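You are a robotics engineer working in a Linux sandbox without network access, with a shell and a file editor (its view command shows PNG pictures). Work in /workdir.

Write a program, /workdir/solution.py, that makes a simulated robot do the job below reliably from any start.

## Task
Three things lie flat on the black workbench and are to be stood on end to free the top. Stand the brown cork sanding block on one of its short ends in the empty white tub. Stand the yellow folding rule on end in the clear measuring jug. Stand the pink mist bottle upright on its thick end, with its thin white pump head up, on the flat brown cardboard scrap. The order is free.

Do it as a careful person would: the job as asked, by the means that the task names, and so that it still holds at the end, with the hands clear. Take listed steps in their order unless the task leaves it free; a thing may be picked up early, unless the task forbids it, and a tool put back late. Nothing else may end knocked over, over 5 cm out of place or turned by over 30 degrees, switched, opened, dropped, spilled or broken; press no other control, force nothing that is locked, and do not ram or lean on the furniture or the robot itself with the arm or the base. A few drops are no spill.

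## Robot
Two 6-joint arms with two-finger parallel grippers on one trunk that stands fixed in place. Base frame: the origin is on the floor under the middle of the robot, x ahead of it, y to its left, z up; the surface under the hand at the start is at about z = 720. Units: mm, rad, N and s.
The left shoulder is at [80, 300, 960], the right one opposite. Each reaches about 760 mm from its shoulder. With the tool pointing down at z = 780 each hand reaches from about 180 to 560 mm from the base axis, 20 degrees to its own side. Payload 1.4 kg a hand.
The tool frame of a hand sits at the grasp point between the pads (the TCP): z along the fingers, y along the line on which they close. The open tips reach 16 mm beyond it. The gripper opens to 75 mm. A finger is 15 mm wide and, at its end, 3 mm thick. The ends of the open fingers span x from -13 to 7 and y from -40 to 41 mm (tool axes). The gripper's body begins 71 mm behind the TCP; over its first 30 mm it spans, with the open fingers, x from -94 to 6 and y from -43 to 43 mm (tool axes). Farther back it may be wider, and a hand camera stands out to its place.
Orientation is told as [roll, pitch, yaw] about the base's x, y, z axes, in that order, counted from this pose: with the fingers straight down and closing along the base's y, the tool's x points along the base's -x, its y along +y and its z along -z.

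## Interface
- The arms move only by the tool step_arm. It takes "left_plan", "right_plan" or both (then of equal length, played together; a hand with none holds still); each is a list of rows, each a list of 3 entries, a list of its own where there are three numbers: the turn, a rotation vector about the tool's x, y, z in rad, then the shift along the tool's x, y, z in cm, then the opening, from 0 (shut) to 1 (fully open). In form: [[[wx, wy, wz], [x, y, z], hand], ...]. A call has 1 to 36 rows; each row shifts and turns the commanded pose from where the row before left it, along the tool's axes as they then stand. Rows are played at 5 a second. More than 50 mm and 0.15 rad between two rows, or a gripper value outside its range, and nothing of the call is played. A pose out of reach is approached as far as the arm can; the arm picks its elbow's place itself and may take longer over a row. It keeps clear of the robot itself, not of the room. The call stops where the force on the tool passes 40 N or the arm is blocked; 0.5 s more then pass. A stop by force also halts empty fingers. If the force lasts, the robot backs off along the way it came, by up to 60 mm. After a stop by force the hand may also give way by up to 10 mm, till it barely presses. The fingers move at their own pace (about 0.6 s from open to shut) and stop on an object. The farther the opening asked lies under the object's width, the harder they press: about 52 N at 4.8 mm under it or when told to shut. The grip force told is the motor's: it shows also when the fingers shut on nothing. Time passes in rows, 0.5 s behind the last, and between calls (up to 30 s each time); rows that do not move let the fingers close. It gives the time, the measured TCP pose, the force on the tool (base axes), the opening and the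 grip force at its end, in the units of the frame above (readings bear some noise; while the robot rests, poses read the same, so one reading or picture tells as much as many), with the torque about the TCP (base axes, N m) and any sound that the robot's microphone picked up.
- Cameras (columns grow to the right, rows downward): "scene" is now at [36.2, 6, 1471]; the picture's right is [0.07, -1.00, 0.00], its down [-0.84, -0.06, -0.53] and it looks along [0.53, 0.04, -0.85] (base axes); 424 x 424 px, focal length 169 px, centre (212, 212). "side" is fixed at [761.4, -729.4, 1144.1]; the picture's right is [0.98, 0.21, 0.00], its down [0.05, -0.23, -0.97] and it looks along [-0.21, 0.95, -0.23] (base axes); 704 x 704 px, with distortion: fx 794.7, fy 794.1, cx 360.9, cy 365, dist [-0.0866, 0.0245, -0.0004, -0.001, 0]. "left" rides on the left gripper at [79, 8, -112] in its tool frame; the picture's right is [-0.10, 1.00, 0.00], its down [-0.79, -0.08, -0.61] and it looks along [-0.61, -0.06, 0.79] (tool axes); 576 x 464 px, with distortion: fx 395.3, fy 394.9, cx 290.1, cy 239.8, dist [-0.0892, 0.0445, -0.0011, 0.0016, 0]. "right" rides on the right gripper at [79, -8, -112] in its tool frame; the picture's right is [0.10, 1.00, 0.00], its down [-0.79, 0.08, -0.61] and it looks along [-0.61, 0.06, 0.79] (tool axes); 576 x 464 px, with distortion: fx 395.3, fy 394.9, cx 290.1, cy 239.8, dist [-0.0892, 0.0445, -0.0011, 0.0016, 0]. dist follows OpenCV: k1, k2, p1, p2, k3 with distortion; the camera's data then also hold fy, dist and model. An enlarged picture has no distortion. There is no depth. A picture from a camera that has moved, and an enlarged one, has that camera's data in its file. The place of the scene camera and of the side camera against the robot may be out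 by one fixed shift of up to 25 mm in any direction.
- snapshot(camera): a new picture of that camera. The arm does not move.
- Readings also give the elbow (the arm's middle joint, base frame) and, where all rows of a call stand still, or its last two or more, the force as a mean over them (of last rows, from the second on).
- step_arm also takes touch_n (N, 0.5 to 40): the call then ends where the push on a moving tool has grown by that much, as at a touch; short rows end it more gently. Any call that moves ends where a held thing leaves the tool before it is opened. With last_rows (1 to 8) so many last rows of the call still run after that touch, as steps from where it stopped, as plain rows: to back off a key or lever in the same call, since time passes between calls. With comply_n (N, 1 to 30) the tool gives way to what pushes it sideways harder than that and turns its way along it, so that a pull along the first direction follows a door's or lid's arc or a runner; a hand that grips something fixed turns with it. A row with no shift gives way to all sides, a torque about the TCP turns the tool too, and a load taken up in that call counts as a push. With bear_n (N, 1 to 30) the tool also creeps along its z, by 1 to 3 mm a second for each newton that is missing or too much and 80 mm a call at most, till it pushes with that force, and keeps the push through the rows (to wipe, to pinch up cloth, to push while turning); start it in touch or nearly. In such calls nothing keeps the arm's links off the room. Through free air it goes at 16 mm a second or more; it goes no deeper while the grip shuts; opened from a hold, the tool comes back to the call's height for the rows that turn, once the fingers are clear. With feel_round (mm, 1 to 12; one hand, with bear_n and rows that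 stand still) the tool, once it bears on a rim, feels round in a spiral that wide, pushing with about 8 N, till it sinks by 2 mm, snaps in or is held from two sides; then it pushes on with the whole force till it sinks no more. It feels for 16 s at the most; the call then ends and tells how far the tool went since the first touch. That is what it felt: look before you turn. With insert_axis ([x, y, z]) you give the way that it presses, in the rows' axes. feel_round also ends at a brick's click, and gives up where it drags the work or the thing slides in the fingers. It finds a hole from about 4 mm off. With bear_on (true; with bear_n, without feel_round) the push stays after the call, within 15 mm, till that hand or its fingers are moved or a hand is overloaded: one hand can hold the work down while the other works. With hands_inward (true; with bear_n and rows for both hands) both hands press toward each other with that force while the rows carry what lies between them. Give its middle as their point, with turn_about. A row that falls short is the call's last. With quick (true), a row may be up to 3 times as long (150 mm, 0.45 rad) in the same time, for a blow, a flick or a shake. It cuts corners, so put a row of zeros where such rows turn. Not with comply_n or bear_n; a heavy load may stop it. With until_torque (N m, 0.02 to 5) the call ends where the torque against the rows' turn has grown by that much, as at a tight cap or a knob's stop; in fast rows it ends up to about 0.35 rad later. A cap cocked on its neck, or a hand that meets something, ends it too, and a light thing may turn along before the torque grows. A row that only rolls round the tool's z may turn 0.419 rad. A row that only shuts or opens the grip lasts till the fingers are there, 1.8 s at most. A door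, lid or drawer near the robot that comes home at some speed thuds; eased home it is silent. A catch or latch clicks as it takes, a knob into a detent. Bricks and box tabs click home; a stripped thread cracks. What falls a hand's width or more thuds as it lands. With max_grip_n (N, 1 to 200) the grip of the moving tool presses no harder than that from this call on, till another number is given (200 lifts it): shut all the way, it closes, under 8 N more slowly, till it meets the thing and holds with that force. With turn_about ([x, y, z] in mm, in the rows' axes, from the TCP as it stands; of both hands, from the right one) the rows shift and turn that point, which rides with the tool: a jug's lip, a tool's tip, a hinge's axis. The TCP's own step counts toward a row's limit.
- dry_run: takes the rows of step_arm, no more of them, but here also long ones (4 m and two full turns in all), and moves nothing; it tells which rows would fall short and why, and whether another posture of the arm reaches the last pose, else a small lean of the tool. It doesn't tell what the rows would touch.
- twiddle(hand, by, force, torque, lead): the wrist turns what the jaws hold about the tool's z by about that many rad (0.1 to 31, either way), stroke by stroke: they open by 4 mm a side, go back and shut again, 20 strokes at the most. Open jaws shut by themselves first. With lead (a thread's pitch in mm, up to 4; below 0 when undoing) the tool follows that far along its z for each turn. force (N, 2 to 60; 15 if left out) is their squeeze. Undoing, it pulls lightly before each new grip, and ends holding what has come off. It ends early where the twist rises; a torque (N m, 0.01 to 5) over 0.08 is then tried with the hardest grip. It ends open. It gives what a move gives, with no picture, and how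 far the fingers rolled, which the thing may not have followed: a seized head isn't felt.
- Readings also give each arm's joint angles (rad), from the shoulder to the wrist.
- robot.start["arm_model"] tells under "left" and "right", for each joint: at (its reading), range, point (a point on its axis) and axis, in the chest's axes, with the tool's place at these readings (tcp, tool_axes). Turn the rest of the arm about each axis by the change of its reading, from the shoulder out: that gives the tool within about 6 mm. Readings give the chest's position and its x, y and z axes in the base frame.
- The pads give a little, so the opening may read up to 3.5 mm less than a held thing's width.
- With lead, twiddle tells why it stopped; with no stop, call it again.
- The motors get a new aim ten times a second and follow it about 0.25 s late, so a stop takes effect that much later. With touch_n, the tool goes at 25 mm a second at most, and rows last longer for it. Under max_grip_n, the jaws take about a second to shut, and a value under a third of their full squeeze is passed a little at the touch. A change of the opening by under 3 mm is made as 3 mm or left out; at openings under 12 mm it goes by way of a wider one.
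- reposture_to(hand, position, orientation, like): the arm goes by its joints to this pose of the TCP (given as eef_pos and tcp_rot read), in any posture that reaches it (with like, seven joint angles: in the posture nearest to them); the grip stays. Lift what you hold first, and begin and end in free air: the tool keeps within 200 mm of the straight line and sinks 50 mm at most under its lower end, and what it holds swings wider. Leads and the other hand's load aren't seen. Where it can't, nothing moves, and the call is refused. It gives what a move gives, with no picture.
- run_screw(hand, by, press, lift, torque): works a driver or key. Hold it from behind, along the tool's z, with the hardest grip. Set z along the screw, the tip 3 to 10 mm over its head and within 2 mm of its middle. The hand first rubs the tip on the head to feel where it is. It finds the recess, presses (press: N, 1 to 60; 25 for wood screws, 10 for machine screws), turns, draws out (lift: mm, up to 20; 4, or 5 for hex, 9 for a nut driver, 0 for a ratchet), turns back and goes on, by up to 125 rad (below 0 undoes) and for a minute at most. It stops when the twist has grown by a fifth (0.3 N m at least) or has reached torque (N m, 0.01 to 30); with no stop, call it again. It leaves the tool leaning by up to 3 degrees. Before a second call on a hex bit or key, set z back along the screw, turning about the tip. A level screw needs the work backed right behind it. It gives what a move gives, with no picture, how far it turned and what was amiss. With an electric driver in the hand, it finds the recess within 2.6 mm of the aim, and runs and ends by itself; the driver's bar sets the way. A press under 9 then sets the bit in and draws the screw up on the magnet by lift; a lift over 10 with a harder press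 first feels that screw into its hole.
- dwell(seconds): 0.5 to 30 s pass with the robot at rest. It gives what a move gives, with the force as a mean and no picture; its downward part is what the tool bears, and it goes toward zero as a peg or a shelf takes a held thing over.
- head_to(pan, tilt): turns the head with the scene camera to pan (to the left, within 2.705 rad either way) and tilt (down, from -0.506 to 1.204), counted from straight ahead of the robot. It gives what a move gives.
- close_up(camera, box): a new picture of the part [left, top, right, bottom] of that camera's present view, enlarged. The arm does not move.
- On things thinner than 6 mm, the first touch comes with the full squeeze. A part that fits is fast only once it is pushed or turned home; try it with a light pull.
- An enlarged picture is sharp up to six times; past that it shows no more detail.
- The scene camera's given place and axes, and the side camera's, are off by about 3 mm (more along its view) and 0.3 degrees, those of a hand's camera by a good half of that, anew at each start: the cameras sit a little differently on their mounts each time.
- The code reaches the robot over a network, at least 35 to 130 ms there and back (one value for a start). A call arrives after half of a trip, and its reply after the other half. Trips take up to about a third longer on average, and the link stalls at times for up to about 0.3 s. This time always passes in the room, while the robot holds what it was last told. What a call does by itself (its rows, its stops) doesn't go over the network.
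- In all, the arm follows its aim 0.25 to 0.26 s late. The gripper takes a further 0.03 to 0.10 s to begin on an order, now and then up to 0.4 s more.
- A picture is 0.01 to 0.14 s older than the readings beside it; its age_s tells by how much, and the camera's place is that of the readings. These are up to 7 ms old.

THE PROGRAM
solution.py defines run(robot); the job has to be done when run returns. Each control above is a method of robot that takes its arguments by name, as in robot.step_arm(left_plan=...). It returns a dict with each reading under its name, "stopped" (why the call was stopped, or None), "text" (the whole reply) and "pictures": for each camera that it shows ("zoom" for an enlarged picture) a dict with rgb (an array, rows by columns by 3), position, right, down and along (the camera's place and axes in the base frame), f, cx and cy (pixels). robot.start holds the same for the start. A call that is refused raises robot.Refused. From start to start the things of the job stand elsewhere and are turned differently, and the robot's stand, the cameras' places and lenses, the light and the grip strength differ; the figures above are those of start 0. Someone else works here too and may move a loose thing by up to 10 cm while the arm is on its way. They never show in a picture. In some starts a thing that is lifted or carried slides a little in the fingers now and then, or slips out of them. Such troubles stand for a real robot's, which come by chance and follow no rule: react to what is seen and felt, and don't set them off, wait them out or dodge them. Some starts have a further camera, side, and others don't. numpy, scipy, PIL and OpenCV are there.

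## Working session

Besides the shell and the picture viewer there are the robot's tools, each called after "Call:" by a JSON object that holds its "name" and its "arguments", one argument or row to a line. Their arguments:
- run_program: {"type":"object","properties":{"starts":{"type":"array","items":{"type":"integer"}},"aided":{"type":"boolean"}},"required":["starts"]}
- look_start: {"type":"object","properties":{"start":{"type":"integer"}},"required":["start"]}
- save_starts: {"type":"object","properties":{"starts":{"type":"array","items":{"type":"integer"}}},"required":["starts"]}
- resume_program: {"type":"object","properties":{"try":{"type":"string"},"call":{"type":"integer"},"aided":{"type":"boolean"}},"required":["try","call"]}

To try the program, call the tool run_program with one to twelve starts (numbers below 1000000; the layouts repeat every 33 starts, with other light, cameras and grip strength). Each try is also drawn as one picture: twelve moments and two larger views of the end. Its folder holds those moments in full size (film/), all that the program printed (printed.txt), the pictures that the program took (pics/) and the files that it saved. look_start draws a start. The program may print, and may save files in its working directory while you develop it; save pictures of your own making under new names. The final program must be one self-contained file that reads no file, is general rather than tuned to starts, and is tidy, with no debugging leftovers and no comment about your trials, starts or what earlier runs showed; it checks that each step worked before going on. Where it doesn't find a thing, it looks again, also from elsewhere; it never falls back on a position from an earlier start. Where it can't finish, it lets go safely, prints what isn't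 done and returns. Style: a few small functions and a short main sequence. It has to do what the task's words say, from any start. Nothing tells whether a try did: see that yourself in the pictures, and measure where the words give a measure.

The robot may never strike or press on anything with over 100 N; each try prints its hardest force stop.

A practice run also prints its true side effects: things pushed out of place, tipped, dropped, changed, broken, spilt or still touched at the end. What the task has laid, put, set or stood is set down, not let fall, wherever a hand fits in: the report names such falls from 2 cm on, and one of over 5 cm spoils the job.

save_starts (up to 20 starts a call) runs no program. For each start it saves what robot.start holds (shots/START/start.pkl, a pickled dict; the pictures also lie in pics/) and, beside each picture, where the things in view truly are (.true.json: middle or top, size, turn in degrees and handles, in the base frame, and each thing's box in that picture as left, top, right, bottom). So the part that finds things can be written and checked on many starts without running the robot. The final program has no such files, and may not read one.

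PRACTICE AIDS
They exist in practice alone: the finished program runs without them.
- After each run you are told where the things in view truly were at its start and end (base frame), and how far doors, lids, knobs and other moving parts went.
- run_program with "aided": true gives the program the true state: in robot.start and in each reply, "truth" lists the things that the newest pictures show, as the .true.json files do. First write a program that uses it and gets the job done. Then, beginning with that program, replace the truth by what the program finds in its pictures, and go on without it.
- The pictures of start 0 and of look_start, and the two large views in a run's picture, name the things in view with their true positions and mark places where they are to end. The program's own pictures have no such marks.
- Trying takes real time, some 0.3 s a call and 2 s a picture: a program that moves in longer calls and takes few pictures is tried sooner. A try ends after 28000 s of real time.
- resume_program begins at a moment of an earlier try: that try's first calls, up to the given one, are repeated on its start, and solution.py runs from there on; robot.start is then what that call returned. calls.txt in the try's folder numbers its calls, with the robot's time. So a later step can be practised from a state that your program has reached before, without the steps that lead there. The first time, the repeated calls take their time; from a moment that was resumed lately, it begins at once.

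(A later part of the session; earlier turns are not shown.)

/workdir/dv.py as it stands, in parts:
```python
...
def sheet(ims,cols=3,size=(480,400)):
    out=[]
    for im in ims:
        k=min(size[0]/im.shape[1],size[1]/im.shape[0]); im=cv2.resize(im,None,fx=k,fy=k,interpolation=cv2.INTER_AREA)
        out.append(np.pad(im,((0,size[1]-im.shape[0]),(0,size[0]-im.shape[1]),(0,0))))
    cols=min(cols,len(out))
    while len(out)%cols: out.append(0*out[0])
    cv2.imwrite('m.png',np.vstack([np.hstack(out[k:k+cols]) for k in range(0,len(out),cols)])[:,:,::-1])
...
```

Call:
{"name": "run_program", "arguments": {
  "starts": [1034,1035,1036,1037,1038,1039,1040,1041,1042,1043]
}}

```text
start 1034: the program ran to its end; ended at 403 s after 296 calls; force stops 0; side effects: none; picture: runs/030_start1034/film.png
truly, at the start (base frame, mm): sanding block middle [588.0, 28.0, 735.0], turned -83.0 degrees; small tub middle [635.0, -111.0, 770.0], turned 105.0 degrees; folding rule middle [526.0, 357.0, 737.0], turned 173.0 degrees; measuring jug middle [742.0, 105.0, 792.0], turned -110.0 degrees; mist bottle middle [350.0, -54.0, 737.0], turned 0.0 degrees; cardboard scrap middle [442.0, 223.0, 722.0], turned -88.0 degrees; waxing sponge middle [450.0, -340.0, 735.0]; tin of wax middle [455.0, -230.0, 740.0], turned -90.0 degrees; lid middle [445.0, -440.0, 768.0], turned -90.0 degrees; body butter jar middle [445.0, -440.0, 745.0], turned -90.0 degrees; comb middle [535.0, -340.0, 722.0], turned -85.0 degrees; mist button middle [350.0, -136.0, 737.0], slid to -0.0 (shut 0.0, open 5.0); spray cleaner trigger middle [625.0, -250.0, 900.0], turned to -0.0 degrees (shut 0.0, open 20.0); pump head middle [350.0, -68.0, 737.0], turned 0.0 degrees; spray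 cleaner middle [630.0, -280.0, 832.0], turned -80.0 degrees; lid middle [445.0, -550.0, 864.0], turned -90.0 degrees
truly, at the end (base frame, mm): sanding block middle [634.0, -107.0, 779.0], turned -93.0 degrees; small tub middle [635.0, -111.0, 770.0], turned 105.0 degrees; folding rule middle [752.0, 118.0, 841.0], turned 73.0 degrees; measuring jug middle [742.0, 105.0, 792.0], turned -110.0 degrees; mist bottle middle [447.0, 213.0, 778.0], turned 146.0 degrees; cardboard scrap middle [442.0, 223.0, 722.0], turned -88.0 degrees; lid middle [445.0, -550.0, 864.0], turned -90.0 degrees; hair spray can middle [445.0, -550.0, 797.0], turned -90.0 degrees; lid middle [445.0, -440.0, 768.0], turned -90.0 degrees; body butter jar middle [445.0, -440.0, 745.0], turned -90.0 degrees; waxing sponge middle [450.0, -340.0, 735.0]; lid middle [535.0, -565.0, 794.0], turned -90.0 degrees; mist button middle [447.0, 213.0, 860.0], slid to -0.0 (shut 0.0, open 5.0); pump head middle [447.0, 213.0, 792.0], turned 146.0 degrees; oil dropper bottle middle [535.0, -565.0, 760.0], turned -90.0 degrees; small scrubbing brush middle [445.0, 743.0, 737.0], turned 2.0 degrees
truly, parts that move: mist button slides from 0 (shut) to 5 (open) mm: -0 at the start, -0 to -0 on the way, -0 at the end; spray cleaner trigger turns from 0 (shut) to 20 (open) degrees: -0 at the start, -0 to -0 on the way, -0 at the end; plywood drawer slides from 0 (shut) to 190 (open) mm: 0 at the start, 0 to 0 on the way, 0 at the end
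advance: the block is not under the hand
advance: the left arm did not get through (stopped in row 5 (left hand): the held thing left the tool; the commanded pose is now the measured one)

start 1035: the program ran to its end; ended at 356 s after 247 calls; force stops 0; side effects: none; picture: runs/030_start1035/film.png
truly, at the start (base frame, mm): sanding block middle [451.0, 55.0, 735.0], turned 13.0 degrees; small tub middle [756.0, -98.0, 770.0], turned 114.0 degrees; folding rule middle [578.0, 241.0, 737.0], turned -89.0 degrees; measuring jug middle [719.0, 94.0, 792.0], turned 168.0 degrees; mist bottle middle [400.0, -54.0, 737.0], turned 0.0 degrees; cardboard scrap middle [495.0, 195.0, 722.0], turned -64.0 degrees; waxing sponge middle [500.0, -340.0, 735.0]; tin of wax middle [505.0, -230.0, 740.0], turned -90.0 degrees; lid middle [495.0, -440.0, 768.0], turned -90.0 degrees; mist button middle [400.0, -136.0, 737.0], slid to -0.0 (shut 0.0, open 5.0); body butter jar middle [495.0, -440.0, 745.0], turned -90.0 degrees; pump head middle [400.0, -68.0, 737.0], turned 0.0 degrees; comb middle [585.0, -340.0, 722.0], turned -85.0 degrees; lid middle [495.0, -550.0, 864.0], turned -90.0 degrees; spray cleaner trigger middle [675.0, -250.0, 900.0], turned to -0.0 degrees (shut 0.0, open 20.0); hair spray can middle [495.0, -550.0, 797.0], turned -90.0 degrees
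truly, at the end (base frame, mm): sanding block middle [760.0, -100.0, 779.0], turned 55.0 degrees; small tub middle [756.0, -98.0, 770.0], turned 114.0 degrees; folding rule middle [737.0, 89.0, 841.0], turned 161.0 degrees; measuring jug middle [719.0, 94.0, 792.0], turned 168.0 degrees; mist bottle middle [497.0, 194.0, 778.0], turned 137.0 degrees; cardboard scrap middle [495.0, 195.0, 722.0], turned -64.0 degrees; lid middle [495.0, -550.0, 864.0], turned -90.0 degrees; hair spray can middle [495.0, -550.0, 797.0], turned -90.0 degrees; lid middle [495.0, -440.0, 768.0], turned -90.0 degrees; body butter jar middle [495.0, -440.0, 745.0], turned -90.0 degrees; waxing sponge middle [500.0, -340.0, 735.0]; lid middle [585.0, -565.0, 794.0], turned -90.0 degrees; oil dropper bottle middle [585.0, -565.0, 760.0], turned -90.0 degrees; mist button middle [497.0, 194.0, 860.0], slid to -0.0 (shut 0.0, open 5.0); small scrubbing brush middle [495.0, 743.0, 737.0], turned 2.0 degrees; pump head middle [497.0, 194.0, 792.0], turned 137.0 degrees
truly, parts that move: mist button slides from 0 (shut) to 5 (open) mm: -0 at the start, -0 to -0 on the way, -0 at the end; spray cleaner trigger turns from 0 (shut) to 20 (open) degrees: -0 at the start, -0 to -0 on the way, -0 at the end; plywood drawer slides from 0 (shut) to 190 (open) mm: 0 at the start, 0 to 0 on the way, 0 at the end

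start 1036: the program ran to its end; ended at 373 s after 265 calls; force stops 0; side effects: none; picture: runs/030_start1036/film.png
truly, at the start (base frame, mm): sanding block middle [607.0, 35.0, 735.0], turned 27.0 degrees; small tub middle [769.0, -64.0, 770.0], turned 124.0 degrees; folding rule middle [655.0, 375.0, 737.0], turned -110.0 degrees; measuring jug middle [793.0, 154.0, 792.0], turned 167.0 degrees; mist bottle middle [450.0, -4.0, 737.0], turned 0.0 degrees; cardboard scrap middle [487.0, 159.0, 722.0], turned -176.0 degrees; lid middle [545.0, -390.0, 768.0], turned -90.0 degrees; waxing sponge middle [550.0, -290.0, 735.0]; body butter jar middle [545.0, -390.0, 745.0], turned -90.0 degrees; lid middle [545.0, -500.0, 864.0], turned -90.0 degrees; tin of wax middle [555.0, -180.0, 740.0], turned -90.0 degrees; hair spray can middle [545.0, -500.0, 797.0], turned -90.0 degrees; mist button middle [450.0, -86.0, 737.0], slid to -0.0 (shut 0.0, open 5.0); comb middle [635.0, -290.0, 722.0], turned -85.0 degrees; pump head middle [450.0, -18.0, 737.0], turned 0.0 degrees; spray cleaner trigger middle [725.0, -200.0, 900.0], turned to -0.0 degrees (shut 0.0, open 20.0)
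truly, at the end (base frame, mm): sanding block middle [772.0, -65.0, 779.0], turned 72.0 degrees; small tub middle [769.0, -64.0, 770.0], turned 124.0 degrees; folding rule middle [794.0, 157.0, 841.0], turned 172.0 degrees; measuring jug middle [793.0, 154.0, 792.0], turned 167.0 degrees; mist bottle middle [489.0, 154.0, 778.0], turned 138.0 degrees; cardboard scrap middle [487.0, 159.0, 722.0], turned -176.0 degrees; lid middle [545.0, -500.0, 864.0], turned -90.0 degrees; hair spray can middle [545.0, -500.0, 797.0], turned -90.0 degrees; lid middle [545.0, -390.0, 768.0], turned -90.0 degrees; body butter jar middle [545.0, -390.0, 745.0], turned -90.0 degrees; lid middle [635.0, -515.0, 794.0], turned -90.0 degrees; waxing sponge middle [550.0, -290.0, 735.0]
truly, parts that move: mist button slides from 0 (shut) to 5 (open) mm: -0 at the start, -0 to -0 on the way, -0 at the end; spray cleaner trigger turns from 0 (shut) to 20 (open) degrees: -0 at the start, -0 to -0 on the way, -0 at the end; plywood drawer slides from 0 (shut) to 190 (open) mm: 0 at the start, 0 to 0 on the way, 0 at the end
advance: the left arm did not get through (stopped in row 8 (left hand): the held thing left the tool; the commanded pose is now the measured one)

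start 1037: the program ran to its end; ended at 321 s after 243 calls; force stops 0; side effects: none; picture: runs/030_start1037/film.png
truly, at the start (base frame, mm): sanding block middle [500.0, 16.0, 735.0], turned 92.0 degrees; small tub middle [651.0, -41.0, 770.0], turned -90.0 degrees; folding rule middle [568.0, 414.0, 737.0], turned -140.0 degrees; measuring jug middle [735.0, 123.0, 792.0], turned 174.0 degrees; mist bottle middle [400.0, -4.0, 737.0], turned 0.0 degrees; cardboard scrap middle [432.0, 175.0, 722.0], turned 106.0 degrees; lid middle [495.0, -390.0, 768.0], turned -90.0 degrees; waxing sponge middle [500.0, -290.0, 735.0]; body butter jar middle [495.0, -390.0, 745.0], turned -90.0 degrees; tin of wax middle [505.0, -180.0, 740.0], turned -90.0 degrees; lid middle [495.0, -500.0, 864.0], turned -90.0 degrees; hair spray can middle [495.0, -500.0, 797.0], turned -90.0 degrees; comb middle [585.0, -290.0, 722.0], turned -85.0 degrees; mist button middle [400.0, -86.0, 737.0], slid to -0.0 (shut 0.0, open 5.0); spray cleaner trigger middle [675.0, -200.0, 900.0], turned to -0.0 degrees (shut 0.0, open 20.0); lid middle [585.0, -515.0, 794.0], turned -90.0 degrees
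truly, at the end (base frame, mm): sanding block middle [652.0, -42.0, 779.0], turned -104.0 degrees; small tub middle [651.0, -41.0, 770.0], turned -90.0 degrees; folding rule middle [754.0, 121.0, 841.0], turned -42.0 degrees; measuring jug middle [735.0, 123.0, 792.0], turned 174.0 degrees; mist bottle middle [428.0, 175.0, 778.0], turned 143.0 degrees; cardboard scrap middle [432.0, 175.0, 722.0], turned 106.0 degrees; lid middle [495.0, -500.0, 864.0], turned -90.0 degrees; hair spray can middle [495.0, -500.0, 797.0], turned -90.0 degrees; lid middle [495.0, -390.0, 768.0], turned -90.0 degrees; body butter jar middle [495.0, -390.0, 745.0], turned -90.0 degrees; mist button middle [428.0, 175.0, 860.0], slid to -0.0 (shut 0.0, open 5.0); pump head middle [428.0, 175.0, 792.0], turned 143.0 degrees; lid middle [585.0, -515.0, 794.0], turned -90.0 degrees; waxing sponge middle [500.0, -290.0, 735.0]; oil dropper bottle middle [585.0, -515.0, 760.0], turned -90.0 degrees
truly, parts that move: mist button slides from 0 (shut) to 5 (open) mm: -0 at the start, -0 to -0 on the way, -0 at the end; spray cleaner trigger turns from 0 (shut) to 20 (open) degrees: -0 at the start, -0 to -0 on the way, -0 at the end; plywood drawer slides from 0 (shut) to 190 (open) mm: 0 at the start, 0 to 0 on the way, 0 at the end

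start 1038: the program ran to its end; ended at 358 s after 253 calls; force stops 0; side effects: none; picture: runs/030_start1038/film.png
truly, at the start (base frame, mm): sanding block middle [442.0, 68.0, 735.0], turned 156.0 degrees; small tub middle [599.0, -74.0, 770.0], turned 109.0 degrees; folding rule middle [541.0, 413.0, 737.0], turned -179.0 degrees; measuring jug middle [638.0, 118.0, 792.0], turned -84.0 degrees; mist bottle middle [350.0, -54.0, 737.0], turned 0.0 degrees; cardboard scrap middle [389.0, 269.0, 722.0], turned -130.0 degrees; waxing sponge middle [450.0, -340.0, 735.0]; tin of wax middle [455.0, -230.0, 740.0], turned -90.0 degrees; lid middle [445.0, -440.0, 768.0], turned -90.0 degrees; body butter jar middle [445.0, -440.0, 745.0], turned -90.0 degrees; comb middle [535.0, -340.0, 722.0], turned -85.0 degrees; mist button middle [350.0, -136.0, 737.0], slid to -0.0 (shut 0.0, open 5.0); spray cleaner trigger middle [625.0, -250.0, 900.0], turned to -0.0 degrees (shut 0.0, open 20.0); spray cleaner middle [630.0, -280.0, 832.0], turned -80.0 degrees; pump head middle [350.0, -68.0, 737.0], turned 0.0 degrees; hair spray can middle [445.0, -550.0, 797.0], turned -90.0 degrees
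truly, at the end (base frame, mm): sanding block middle [601.0, -73.0, 779.0], turned -108.0 degrees; small tub middle [598.0, -74.0, 770.0], turned 108.0 degrees; folding rule middle [643.0, 132.0, 841.0], turned -24.0 degrees; measuring jug middle [638.0, 118.0, 792.0], turned -84.0 degrees; mist bottle middle [387.0, 272.0, 778.0], turned 161.0 degrees; cardboard scrap middle [389.0, 269.0, 722.0], turned -130.0 degrees; lid middle [445.0, -550.0, 864.0], turned -90.0 degrees; hair spray can middle [445.0, -550.0, 797.0], turned -90.0 degrees; mist button middle [387.0, 272.0, 860.0], slid to -0.0 (shut 0.0, open 5.0); lid middle [445.0, -440.0, 768.0], turned -90.0 degrees; pump head middle [387.0, 272.0, 792.0], turned 161.0 degrees; body butter jar middle [445.0, -440.0, 745.0], turned -90.0 degrees; waxing sponge middle [450.0, -340.0, 735.0]; lid middle [535.0, -565.0, 794.0], turned -90.0 degrees; oil dropper bottle middle [535.0, -565.0, 760.0], turned -90.0 degrees; small scrubbing brush middle [445.0, 743.0, 737.0], turned 2.0 degrees
truly, parts that move: mist button slides from 0 (shut) to 5 (open) mm: -0 at the start, -0 to -0 on the way, -0 at the end; spray cleaner trigger turns from 0 (shut) to 20 (open) degrees: -0 at the start, -0 to -0 on the way, -0 at the end; plywood drawer slides from 0 (shut) to 190 (open) mm: 0 at the start, 0 to 0 on the way, 0 at the end
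advance: the block is not under the hand
advance: the left arm did not get through (stopped in row 8 (left hand): the held thing left the tool; the commanded pose is now the measured one)

start 1039: the program ran to its end; ended at 318 s after 216 calls; force stops 0; side effects: none; picture: runs/030_start1039/film.png
truly, at the start (base frame, mm): sanding block middle [528.0, 63.0, 735.0], turned 32.0 degrees; small tub middle [528.0, -106.0, 770.0], turned -90.0 degrees; folding rule middle [543.0, 388.0, 737.0], turned -28.0 degrees; measuring jug middle [753.0, 56.0, 792.0], turned 167.0 degrees; mist bottle middle [400.0, -54.0, 737.0], turned 0.0 degrees; cardboard scrap middle [474.0, 224.0, 722.0], turned 29.0 degrees; waxing sponge middle [500.0, -340.0, 735.0]; tin of wax middle [505.0, -230.0, 740.0], turned -90.0 degrees; lid middle [495.0, -440.0, 768.0], turned -90.0 degrees; mist button middle [400.0, -136.0, 737.0], slid to -0.0 (shut 0.0, open 5.0); body butter jar middle [495.0, -440.0, 745.0], turned -90.0 degrees; pump head middle [400.0, -68.0, 737.0], turned 0.0 degrees; comb middle [585.0, -340.0, 722.0], turned -85.0 degrees; lid middle [495.0, -550.0, 864.0], turned -90.0 degrees; spray cleaner trigger middle [675.0, -250.0, 900.0], turned to -0.0 degrees (shut 0.0, open 20.0); hair spray can middle [495.0, -550.0, 797.0], turned -90.0 degrees
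truly, at the end (base frame, mm): sanding block middle [530.0, -108.0, 779.0], turned 83.0 degrees; small tub middle [528.0, -106.0, 770.0], turned -90.0 degrees; folding rule middle [760.0, 57.0, 841.0], turned -21.0 degrees; measuring jug middle [753.0, 56.0, 792.0], turned 167.0 degrees; mist bottle middle [482.0, 217.0, 778.0], turned 142.0 degrees; cardboard scrap middle [474.0, 224.0, 722.0], turned 29.0 degrees; lid middle [495.0, -550.0, 864.0], turned -90.0 degrees; hair spray can middle [495.0, -550.0, 797.0], turned -90.0 degrees; lid middle [495.0, -440.0, 768.0], turned -90.0 degrees; body butter jar middle [495.0, -440.0, 745.0], turned -90.0 degrees; mist button middle [482.0, 217.0, 860.0], slid to -0.0 (shut 0.0, open 5.0); pump head middle [482.0, 217.0, 792.0], turned 142.0 degrees; waxing sponge middle [500.0, -340.0, 735.0]; lid middle [585.0, -565.0, 794.0], turned -90.0 degrees; oil dropper bottle middle [585.0, -565.0, 760.0], turned -90.0 degrees; small scrubbing brush middle [495.0, 743.0, 737.0], turned 2.0 degrees
truly, parts that move: mist button slides from 0 (shut) to 5 (open) mm: -0 at the start, -0 to -0 on the way, -0 at the end; spray cleaner trigger turns from 0 (shut) to 20 (open) degrees: -0 at the start, -0 to -0 on the way, -0 at the end; plywood drawer slides from 0 (shut) to 190 (open) mm: 0 at the start, 0 to 0 on the way, 0 at the end
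advance: the block is not under the hand

start 1040: the program ran to its end; ended at 417 s after 303 calls; force stops 0; side effects: none; picture: runs/030_start1040/film.png
truly, at the start (base frame, mm): sanding block middle [535.0, -26.0, 735.0], turned -17.0 degrees; small tub middle [747.0, -144.0, 770.0], turned 0.0 degrees; folding rule middle [646.0, 103.0, 737.0], turned 93.0 degrees; measuring jug middle [780.0, 47.0, 792.0], turned 129.0 degrees; mist bottle middle [400.0, -104.0, 737.0], turned 0.0 degrees; cardboard scrap middle [486.0, 186.0, 722.0], turned 112.0 degrees; tin of wax middle [505.0, -280.0, 740.0], turned -90.0 degrees; mist button middle [400.0, -186.0, 737.0], slid to -0.0 (shut 0.0, open 5.0); waxing sponge middle [500.0, -390.0, 735.0]; pump head middle [400.0, -118.0, 737.0], turned 0.0 degrees; lid middle [495.0, -490.0, 768.0], turned -90.0 degrees; body butter jar middle [495.0, -490.0, 745.0], turned -90.0 degrees; comb middle [585.0, -390.0, 722.0], turned -85.0 degrees; spray cleaner trigger middle [675.0, -300.0, 900.0], turned to -0.0 degrees (shut 0.0, open 20.0); spray cleaner middle [680.0, -330.0, 832.0], turned -80.0 degrees; lid middle [495.0, -600.0, 864.0], turned -90.0 degrees
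truly, at the end (base frame, mm): sanding block middle [749.0, -149.0, 779.0], turned -38.0 degrees; small tub middle [747.0, -144.0, 770.0], turned -1.0 degrees; folding rule middle [777.0, 44.0, 841.0], turned -35.0 degrees; measuring jug middle [780.0, 47.0, 792.0], turned 129.0 degrees; mist bottle middle [490.0, 183.0, 778.0], turned 137.0 degrees; cardboard scrap middle [486.0, 186.0, 722.0], turned 112.0 degrees; lid middle [495.0, -600.0, 864.0], turned -90.0 degrees; lid middle [495.0, -490.0, 768.0], turned -90.0 degrees; hair spray can middle [495.0, -600.0, 797.0], turned -90.0 degrees; body butter jar middle [495.0, -490.0, 745.0], turned -90.0 degrees; waxing sponge middle [500.0, -390.0, 735.0]; small scrubbing brush middle [495.0, 693.0, 737.0], turned 2.0 degrees; mist button middle [490.0, 183.0, 860.0], slid to -0.0 (shut 0.0, open 5.0); lid middle [585.0, -615.0, 794.0], turned -90.0 degrees; pump head middle [490.0, 183.0, 792.0], turned 137.0 degrees; tin of wax middle [505.0, -280.0, 740.0], turned -90.0 degrees
truly, parts that move: mist button slides from 0 (shut) to 5 (open) mm: -0 at the start, -0 to -0 on the way, -0 at the end; spray cleaner trigger turns from 0 (shut) to 20 (open) degrees: -0 at the start, -0 to -0 on the way, -0 at the end; plywood drawer slides from 0 (shut) to 190 (open) mm: 0 at the start, 0 to 0 on the way, 0 at the end
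advance: the left arm did not get through (stopped in row 7 (left hand): the held thing left the tool; the commanded pose is now the measured one)
advance: the bottle has shifted in the fingers

start 1041: the program ran to its end; ended at 357 s after 245 calls; force stops 0; side effects: none; picture: runs/030_start1041/film.png
truly, at the start (base frame, mm): sanding block middle [569.0, -152.0, 735.0], turned -167.0 degrees; small tub middle [742.0, -147.0, 770.0], turned 46.0 degrees; folding rule middle [677.0, 326.0, 737.0], turned 112.0 degrees; measuring jug middle [669.0, 47.0, 792.0], turned -170.0 degrees; mist bottle middle [400.0, -104.0, 737.0], turned 0.0 degrees; cardboard scrap middle [431.0, 82.0, 722.0], turned -52.0 degrees; tin of wax middle [505.0, -280.0, 740.0], turned -90.0 degrees; mist button middle [400.0, -186.0, 737.0], slid to -0.0 (shut 0.0, open 5.0); waxing sponge middle [500.0, -390.0, 735.0]; pump head middle [400.0, -118.0, 737.0], turned 0.0 degrees; lid middle [495.0, -490.0, 768.0], turned -90.0 degrees; body butter jar middle [495.0, -490.0, 745.0], turned -90.0 degrees; comb middle [585.0, -390.0, 722.0], turned -85.0 degrees; spray cleaner trigger middle [675.0, -300.0, 900.0], turned to -0.0 degrees (shut 0.0, open 20.0); spray cleaner middle [680.0, -330.0, 832.0], turned -80.0 degrees; lid middle [495.0, -600.0, 864.0], turned -90.0 degrees
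truly, at the end (base frame, mm): sanding block middle [746.0, -148.0, 779.0], turned 13.0 degrees; small tub middle [742.0, -147.0, 770.0], turned 46.0 degrees; folding rule middle [689.0, 46.0, 841.0], turned 18.0 degrees; measuring jug middle [669.0, 47.0, 792.0], turned -170.0 degrees; mist bottle middle [433.0, 82.0, 778.0], turned 156.0 degrees; cardboard scrap middle [431.0, 83.0, 722.0], turned -52.0 degrees; lid middle [495.0, -600.0, 864.0], turned -90.0 degrees; lid middle [495.0, -490.0, 768.0], turned -90.0 degrees; hair spray can middle [495.0, -600.0, 797.0], turned -90.0 degrees; body butter jar middle [495.0, -490.0, 745.0], turned -90.0 degrees; waxing sponge middle [500.0, -390.0, 735.0]; small scrubbing brush middle [495.0, 693.0, 737.0], turned 2.0 degrees; tin of wax middle [505.0, -280.0, 740.0], turned -90.0 degrees; lid middle [585.0, -615.0, 794.0], turned -90.0 degrees; oil dropper bottle middle [585.0, -615.0, 760.0], turned -90.0 degrees; comb middle [585.0, -390.0, 722.0], turned -85.0 degrees
truly, parts that move: mist button slides from 0 (shut) to 5 (open) mm: -0 at the start, -0 to -0 on the way, -0 at the end; spray cleaner trigger turns from 0 (shut) to 20 (open) degrees: -0 at the start, -0 to -0 on the way, -0 at the end; plywood drawer slides from 0 (shut) to 190 (open) mm: 0 at the start, 0 to 0 on the way, 0 at the end

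start 1042: the program ran to its end; ended at 375 s after 283 calls; force stops 0; side effects: none; picture: runs/030_start1042/film.png
truly, at the start (base frame, mm): sanding block middle [501.0, 0.0, 735.0], turned -77.0 degrees; small tub middle [642.0, 2.0, 770.0], turned -78.0 degrees; folding rule middle [592.0, 366.0, 737.0], turned -131.0 degrees; measuring jug middle [808.0, 79.0, 792.0], turned 66.0 degrees; mist bottle middle [400.0, -4.0, 737.0], turned 0.0 degrees; cardboard scrap middle [530.0, 147.0, 722.0], turned -12.0 degrees; lid middle [495.0, -390.0, 768.0], turned -90.0 degrees; waxing sponge middle [500.0, -290.0, 735.0]; body butter jar middle [495.0, -390.0, 745.0], turned -90.0 degrees; lid middle [495.0, -500.0, 864.0], turned -90.0 degrees; tin of wax middle [505.0, -180.0, 740.0], turned -90.0 degrees; hair spray can middle [495.0, -500.0, 797.0], turned -90.0 degrees; comb middle [585.0, -290.0, 722.0], turned -85.0 degrees; mist button middle [400.0, -86.0, 737.0], slid to -0.0 (shut 0.0, open 5.0); pump head middle [400.0, -18.0, 737.0], turned 0.0 degrees; spray cleaner trigger middle [675.0, -200.0, 900.0], turned to -0.0 degrees (shut 0.0, open 20.0)
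truly, at the end (base frame, mm): sanding block middle [645.0, 3.0, 779.0], turned 93.0 degrees; small tub middle [642.0, 2.0, 770.0], turned -79.0 degrees; folding rule middle [790.0, 68.0, 841.0], turned 100.0 degrees; measuring jug middle [808.0, 79.0, 792.0], turned 66.0 degrees; mist bottle middle [529.0, 148.0, 778.0], turned 134.0 degrees; cardboard scrap middle [530.0, 147.0, 722.0], turned -12.0 degrees; lid middle [495.0, -500.0, 864.0], turned -90.0 degrees; hair spray can middle [495.0, -500.0, 797.0], turned -90.0 degrees; lid middle [495.0, -390.0, 768.0], turned -90.0 degrees; body butter jar middle [495.0, -390.0, 745.0], turned -90.0 degrees; lid middle [585.0, -515.0, 794.0], turned -90.0 degrees; waxing sponge middle [500.0, -290.0, 735.0]; oil dropper bottle middle [585.0, -515.0, 760.0], turned -90.0 degrees
truly, parts that move: mist button slides from 0 (shut) to 5 (open) mm: -0 at the start, -0 to -0 on the way, -0 at the end; spray cleaner trigger turns from 0 (shut) to 20 (open) degrees: -0 at the start, -0 to -0 on the way, -0 at the end; plywood drawer slides from 0 (shut) to 190 (open) mm: 0 at the start, 0 to 0 on the way, 0 at the end

start 1043: the program ran to its end; ended at 353 s after 246 calls; force stops 0; side effects: none; picture: runs/030_start1043/film.png
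truly, at the start (base frame, mm): sanding block middle [541.0, -49.0, 735.0], turned 46.0 degrees; small tub middle [741.0, -131.0, 770.0], turned -66.0 degrees; folding rule middle [638.0, 401.0, 737.0], turned -88.0 degrees; measuring jug middle [802.0, 95.0, 792.0], turned -46.0 degrees; mist bottle middle [400.0, -54.0, 737.0], turned 0.0 degrees; cardboard scrap middle [500.0, 169.0, 722.0], turned -101.0 degrees; waxing sponge middle [500.0, -340.0, 735.0]; tin of wax middle [505.0, -230.0, 740.0], turned -90.0 degrees; lid middle [495.0, -440.0, 768.0], turned -90.0 degrees; mist button middle [400.0, -136.0, 737.0], slid to -0.0 (shut 0.0, open 5.0); body butter jar middle [495.0, -440.0, 745.0], turned -90.0 degrees; pump head middle [400.0, -68.0, 737.0], turned 0.0 degrees; comb middle [585.0, -340.0, 722.0], turned -85.0 degrees; lid middle [495.0, -550.0, 864.0], turned -90.0 degrees; hair spray can middle [495.0, -550.0, 797.0], turned -90.0 degrees; spray cleaner trigger middle [675.0, -250.0, 900.0], turned to -0.0 degrees (shut 0.0, open 20.0)
truly, at the end (base frame, mm): sanding block middle [743.0, -132.0, 779.0], turned 104.0 degrees; small tub middle [741.0, -131.0, 770.0], turned -66.0 degrees; folding rule middle [789.0, 111.0, 841.0], turned -169.0 degrees; measuring jug middle [802.0, 95.0, 792.0], turned -46.0 degrees; mist bottle middle [501.0, 165.0, 778.0], turned 137.0 degrees; cardboard scrap middle [500.0, 169.0, 722.0], turned -101.0 degrees; lid middle [495.0, -550.0, 864.0], turned -90.0 degrees; hair spray can middle [495.0, -550.0, 797.0], turned -90.0 degrees; lid middle [495.0, -440.0, 768.0], turned -90.0 degrees; body butter jar middle [495.0, -440.0, 745.0], turned -90.0 degrees; waxing sponge middle [500.0, -340.0, 735.0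]; lid middle [585.0, -565.0, 794.0], turned -90.0 degrees; oil dropper bottle middle [585.0, -565.0, 760.0], turned -90.0 degrees; small scrubbing brush middle [495.0, 743.0, 737.0], turned 2.0 degrees; mist button middle [501.0, 165.0, 860.0], slid to -0.0 (shut 0.0, open 5.0); pump head middle [501.0, 165.0, 792.0], turned 137.0 degrees
truly, parts that move: mist button slides from 0 (shut) to 5 (open) mm: -0 at the start, -0 to -0 on the way, -0 at the end; spray cleaner trigger turns from 0 (shut) to 20 (open) degrees: -0 at the start, -0 to -0 on the way, -0 at the end; plywood drawer slides from 0 (shut) to 190 (open) mm: 0 at the start, 0 to 0 on the way, 0 at the end
```

```bash
cd /workdir && for d in runs/028_* runs/029_* runs/030_*; do cmp -s $d/solution.py solution.py || echo DIFFERS $d; done; ls -d runs/028_* runs/029_* runs/030_* | wc -l
for k in "left the tool" "shifted in the fingers" "not under the hand" "Not done"; do echo "$k: $(cat runs/0{28,29,30}_*/printed.txt | grep -c "$k") times in $(grep -l "$k" runs/0{28,29,30}_*/printed.txt | wc -l) tries"; done
grep -n "#" solution.py | grep -v "# ----" | cut -c1-150 | head -50
python - <<'E'
import cv2,glob
from dv import sheet
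ims=[]
for run in sorted(glob.glob('runs/030_*')):
    fs=sorted(glob.glob(run+'/film/*'))
    im=cv2.imread(sorted(glob.glob(run+'/pics/*zoom.png'))[-5])[:,:,::-1].copy(); cv2.putText(im,run[-4:],(5,40),0,1.3,(255,0,0),3); ims.append(im)
sheet(ims,5,(320,320))
E
```

```text
33
left the tool: 13 times in 11 tries
shifted in the fingers: 5 times in 4 tries
not under the hand: 10 times in 10 tries
Not done: 0 times in 0 tries
20:ROUNDS = 3  # how often the list of jobs is gone through
84:# Joint values: base yaw, rise of the upper arm, elbow bend, wrist pitch, wrist yaw, roll.
93:# The robot as balls (x, y, z, radius); a finger's y counts from its pad.
155:# A box's x runs along its length (the bottle's toward its thick end); a vessel's x points to its handle.
159:VESSELS = {'tub': (49.5, 55.0, 100.0), 'jug': (50.0, 59.5, 145.0)}  # radius at foot and rim, height
160:FLOOR = BENCH + 4  # the top of the cardboard and the vessels' bottoms
166:# How far a thing's pose may be off: shifts and turns.
241:# For warmth, greenness and log brightness: a thing's range, and the weight that sets it off from the bench.
277:        balanced = np.minimum(picture['rgb'] * gains, 255 * min(gains))  # overexposed white stays white
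282:        scale = np.minimum(self.light + 15, 330 - 0.85 * self.light)  # colours pale in the highlights
284:        self.glare = np.clip((self.rgb / min(gains) - 235) / 12, 0, 1)  # how far each channel is overexposed
318:        false_green = self.glare[..., 0] * self.features[0] / 2  # of warm things whose red is overexposed
401:JOINT_PLAY = rad([0.15, 0.2, 0.25, 0.4, 0.25, 0.4])  # the part of the joints' error that changes with the posture
402:GOOD_FIT, SURE_FIT = 0.6, 0.7  # the share of an outline that has to lie on edges
463:        self.mistakes = deque(maxlen=2)  # the latest refuted beliefs: (thing, pose)
464:        self.vain_grasps = []  # tool poses that did not lead to a hold
538:        mean, cov = np.r_[mean, 0], np.pad(cov, (0, 1)) + np.diag(np.r_[0 * mean, 0.5])  # last: the edges' bias
637:NEAR_ZONE = 330.0  # nearer than this, what looks tall is the floor in front of the bench
680:COMFORT = rad([10, 10, 37, 12, 25, 12])  # the distance from the joints' limits that counts as ample
681:AVERSION = np.array([1, 1, 3.5, 1, 1, 1])  # the cost at a limit: a straight elbow makes the arm hard to steer
682:PAD = 12.0  # from the TCP to the spot near the tips by which grasps are laid out
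685:DETOUR = 1.2  # the cost of laying a thing down on the way
686:INSETS = {'block': (20, 16, 12), 'rule': (36, 28, 20), 'bottle': (36, 27, 18)}  # of a grasp from the top end
687:# To save reach, a thing may come to its goal this much nearer to the robot, leaning by these degrees, or this high.
729:    bite = height / 2 - level + drop - np.abs(np.sin(roll)) * (opening + width) / 2  # of the upper finger
751:    lean = rad(lean) * np.maximum(share, name == 'block')  # the block rocks upright when it is let go
851:STRIPS = ((-330, 200), (130, 620))  # the spans in y of the two pictures that cover the bench
888:        self.openings = dict.fromkeys(SIDE, FULL_OPENING)  # as last commanded
889:        self.targets = dict(self.model.joints)  # where the joints were last meant to go
890:        self.aims = dict(self.model.joints)  # what they were told: the targets plus lags and sags
891:        self.lags = dict.fromkeys(SIDE, 0.0)  # how far friction keeps the joints behind
892:        self.sags = dict.fromkeys(SIDE, 0.0)  # how far the load does
893:        self.picked_at = {}  # the tool's pose at its last grip
894:        self.regrips = dict.fromkeys(JOBS, 0)  # how often a doubtful hold was given up
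1274:            cell.model.mistakes.clear()  # all else has been tried: what was ruled out gets another chance
```

View /workdir/m.png

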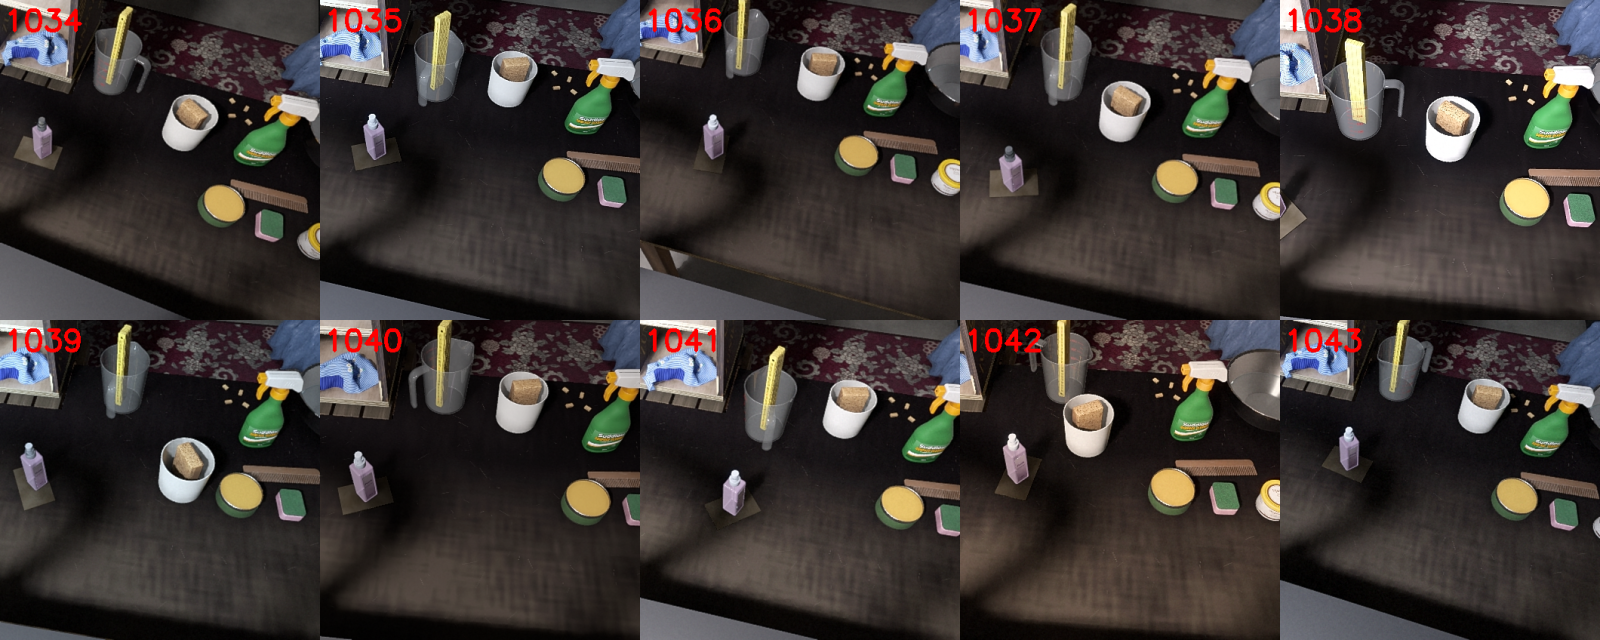

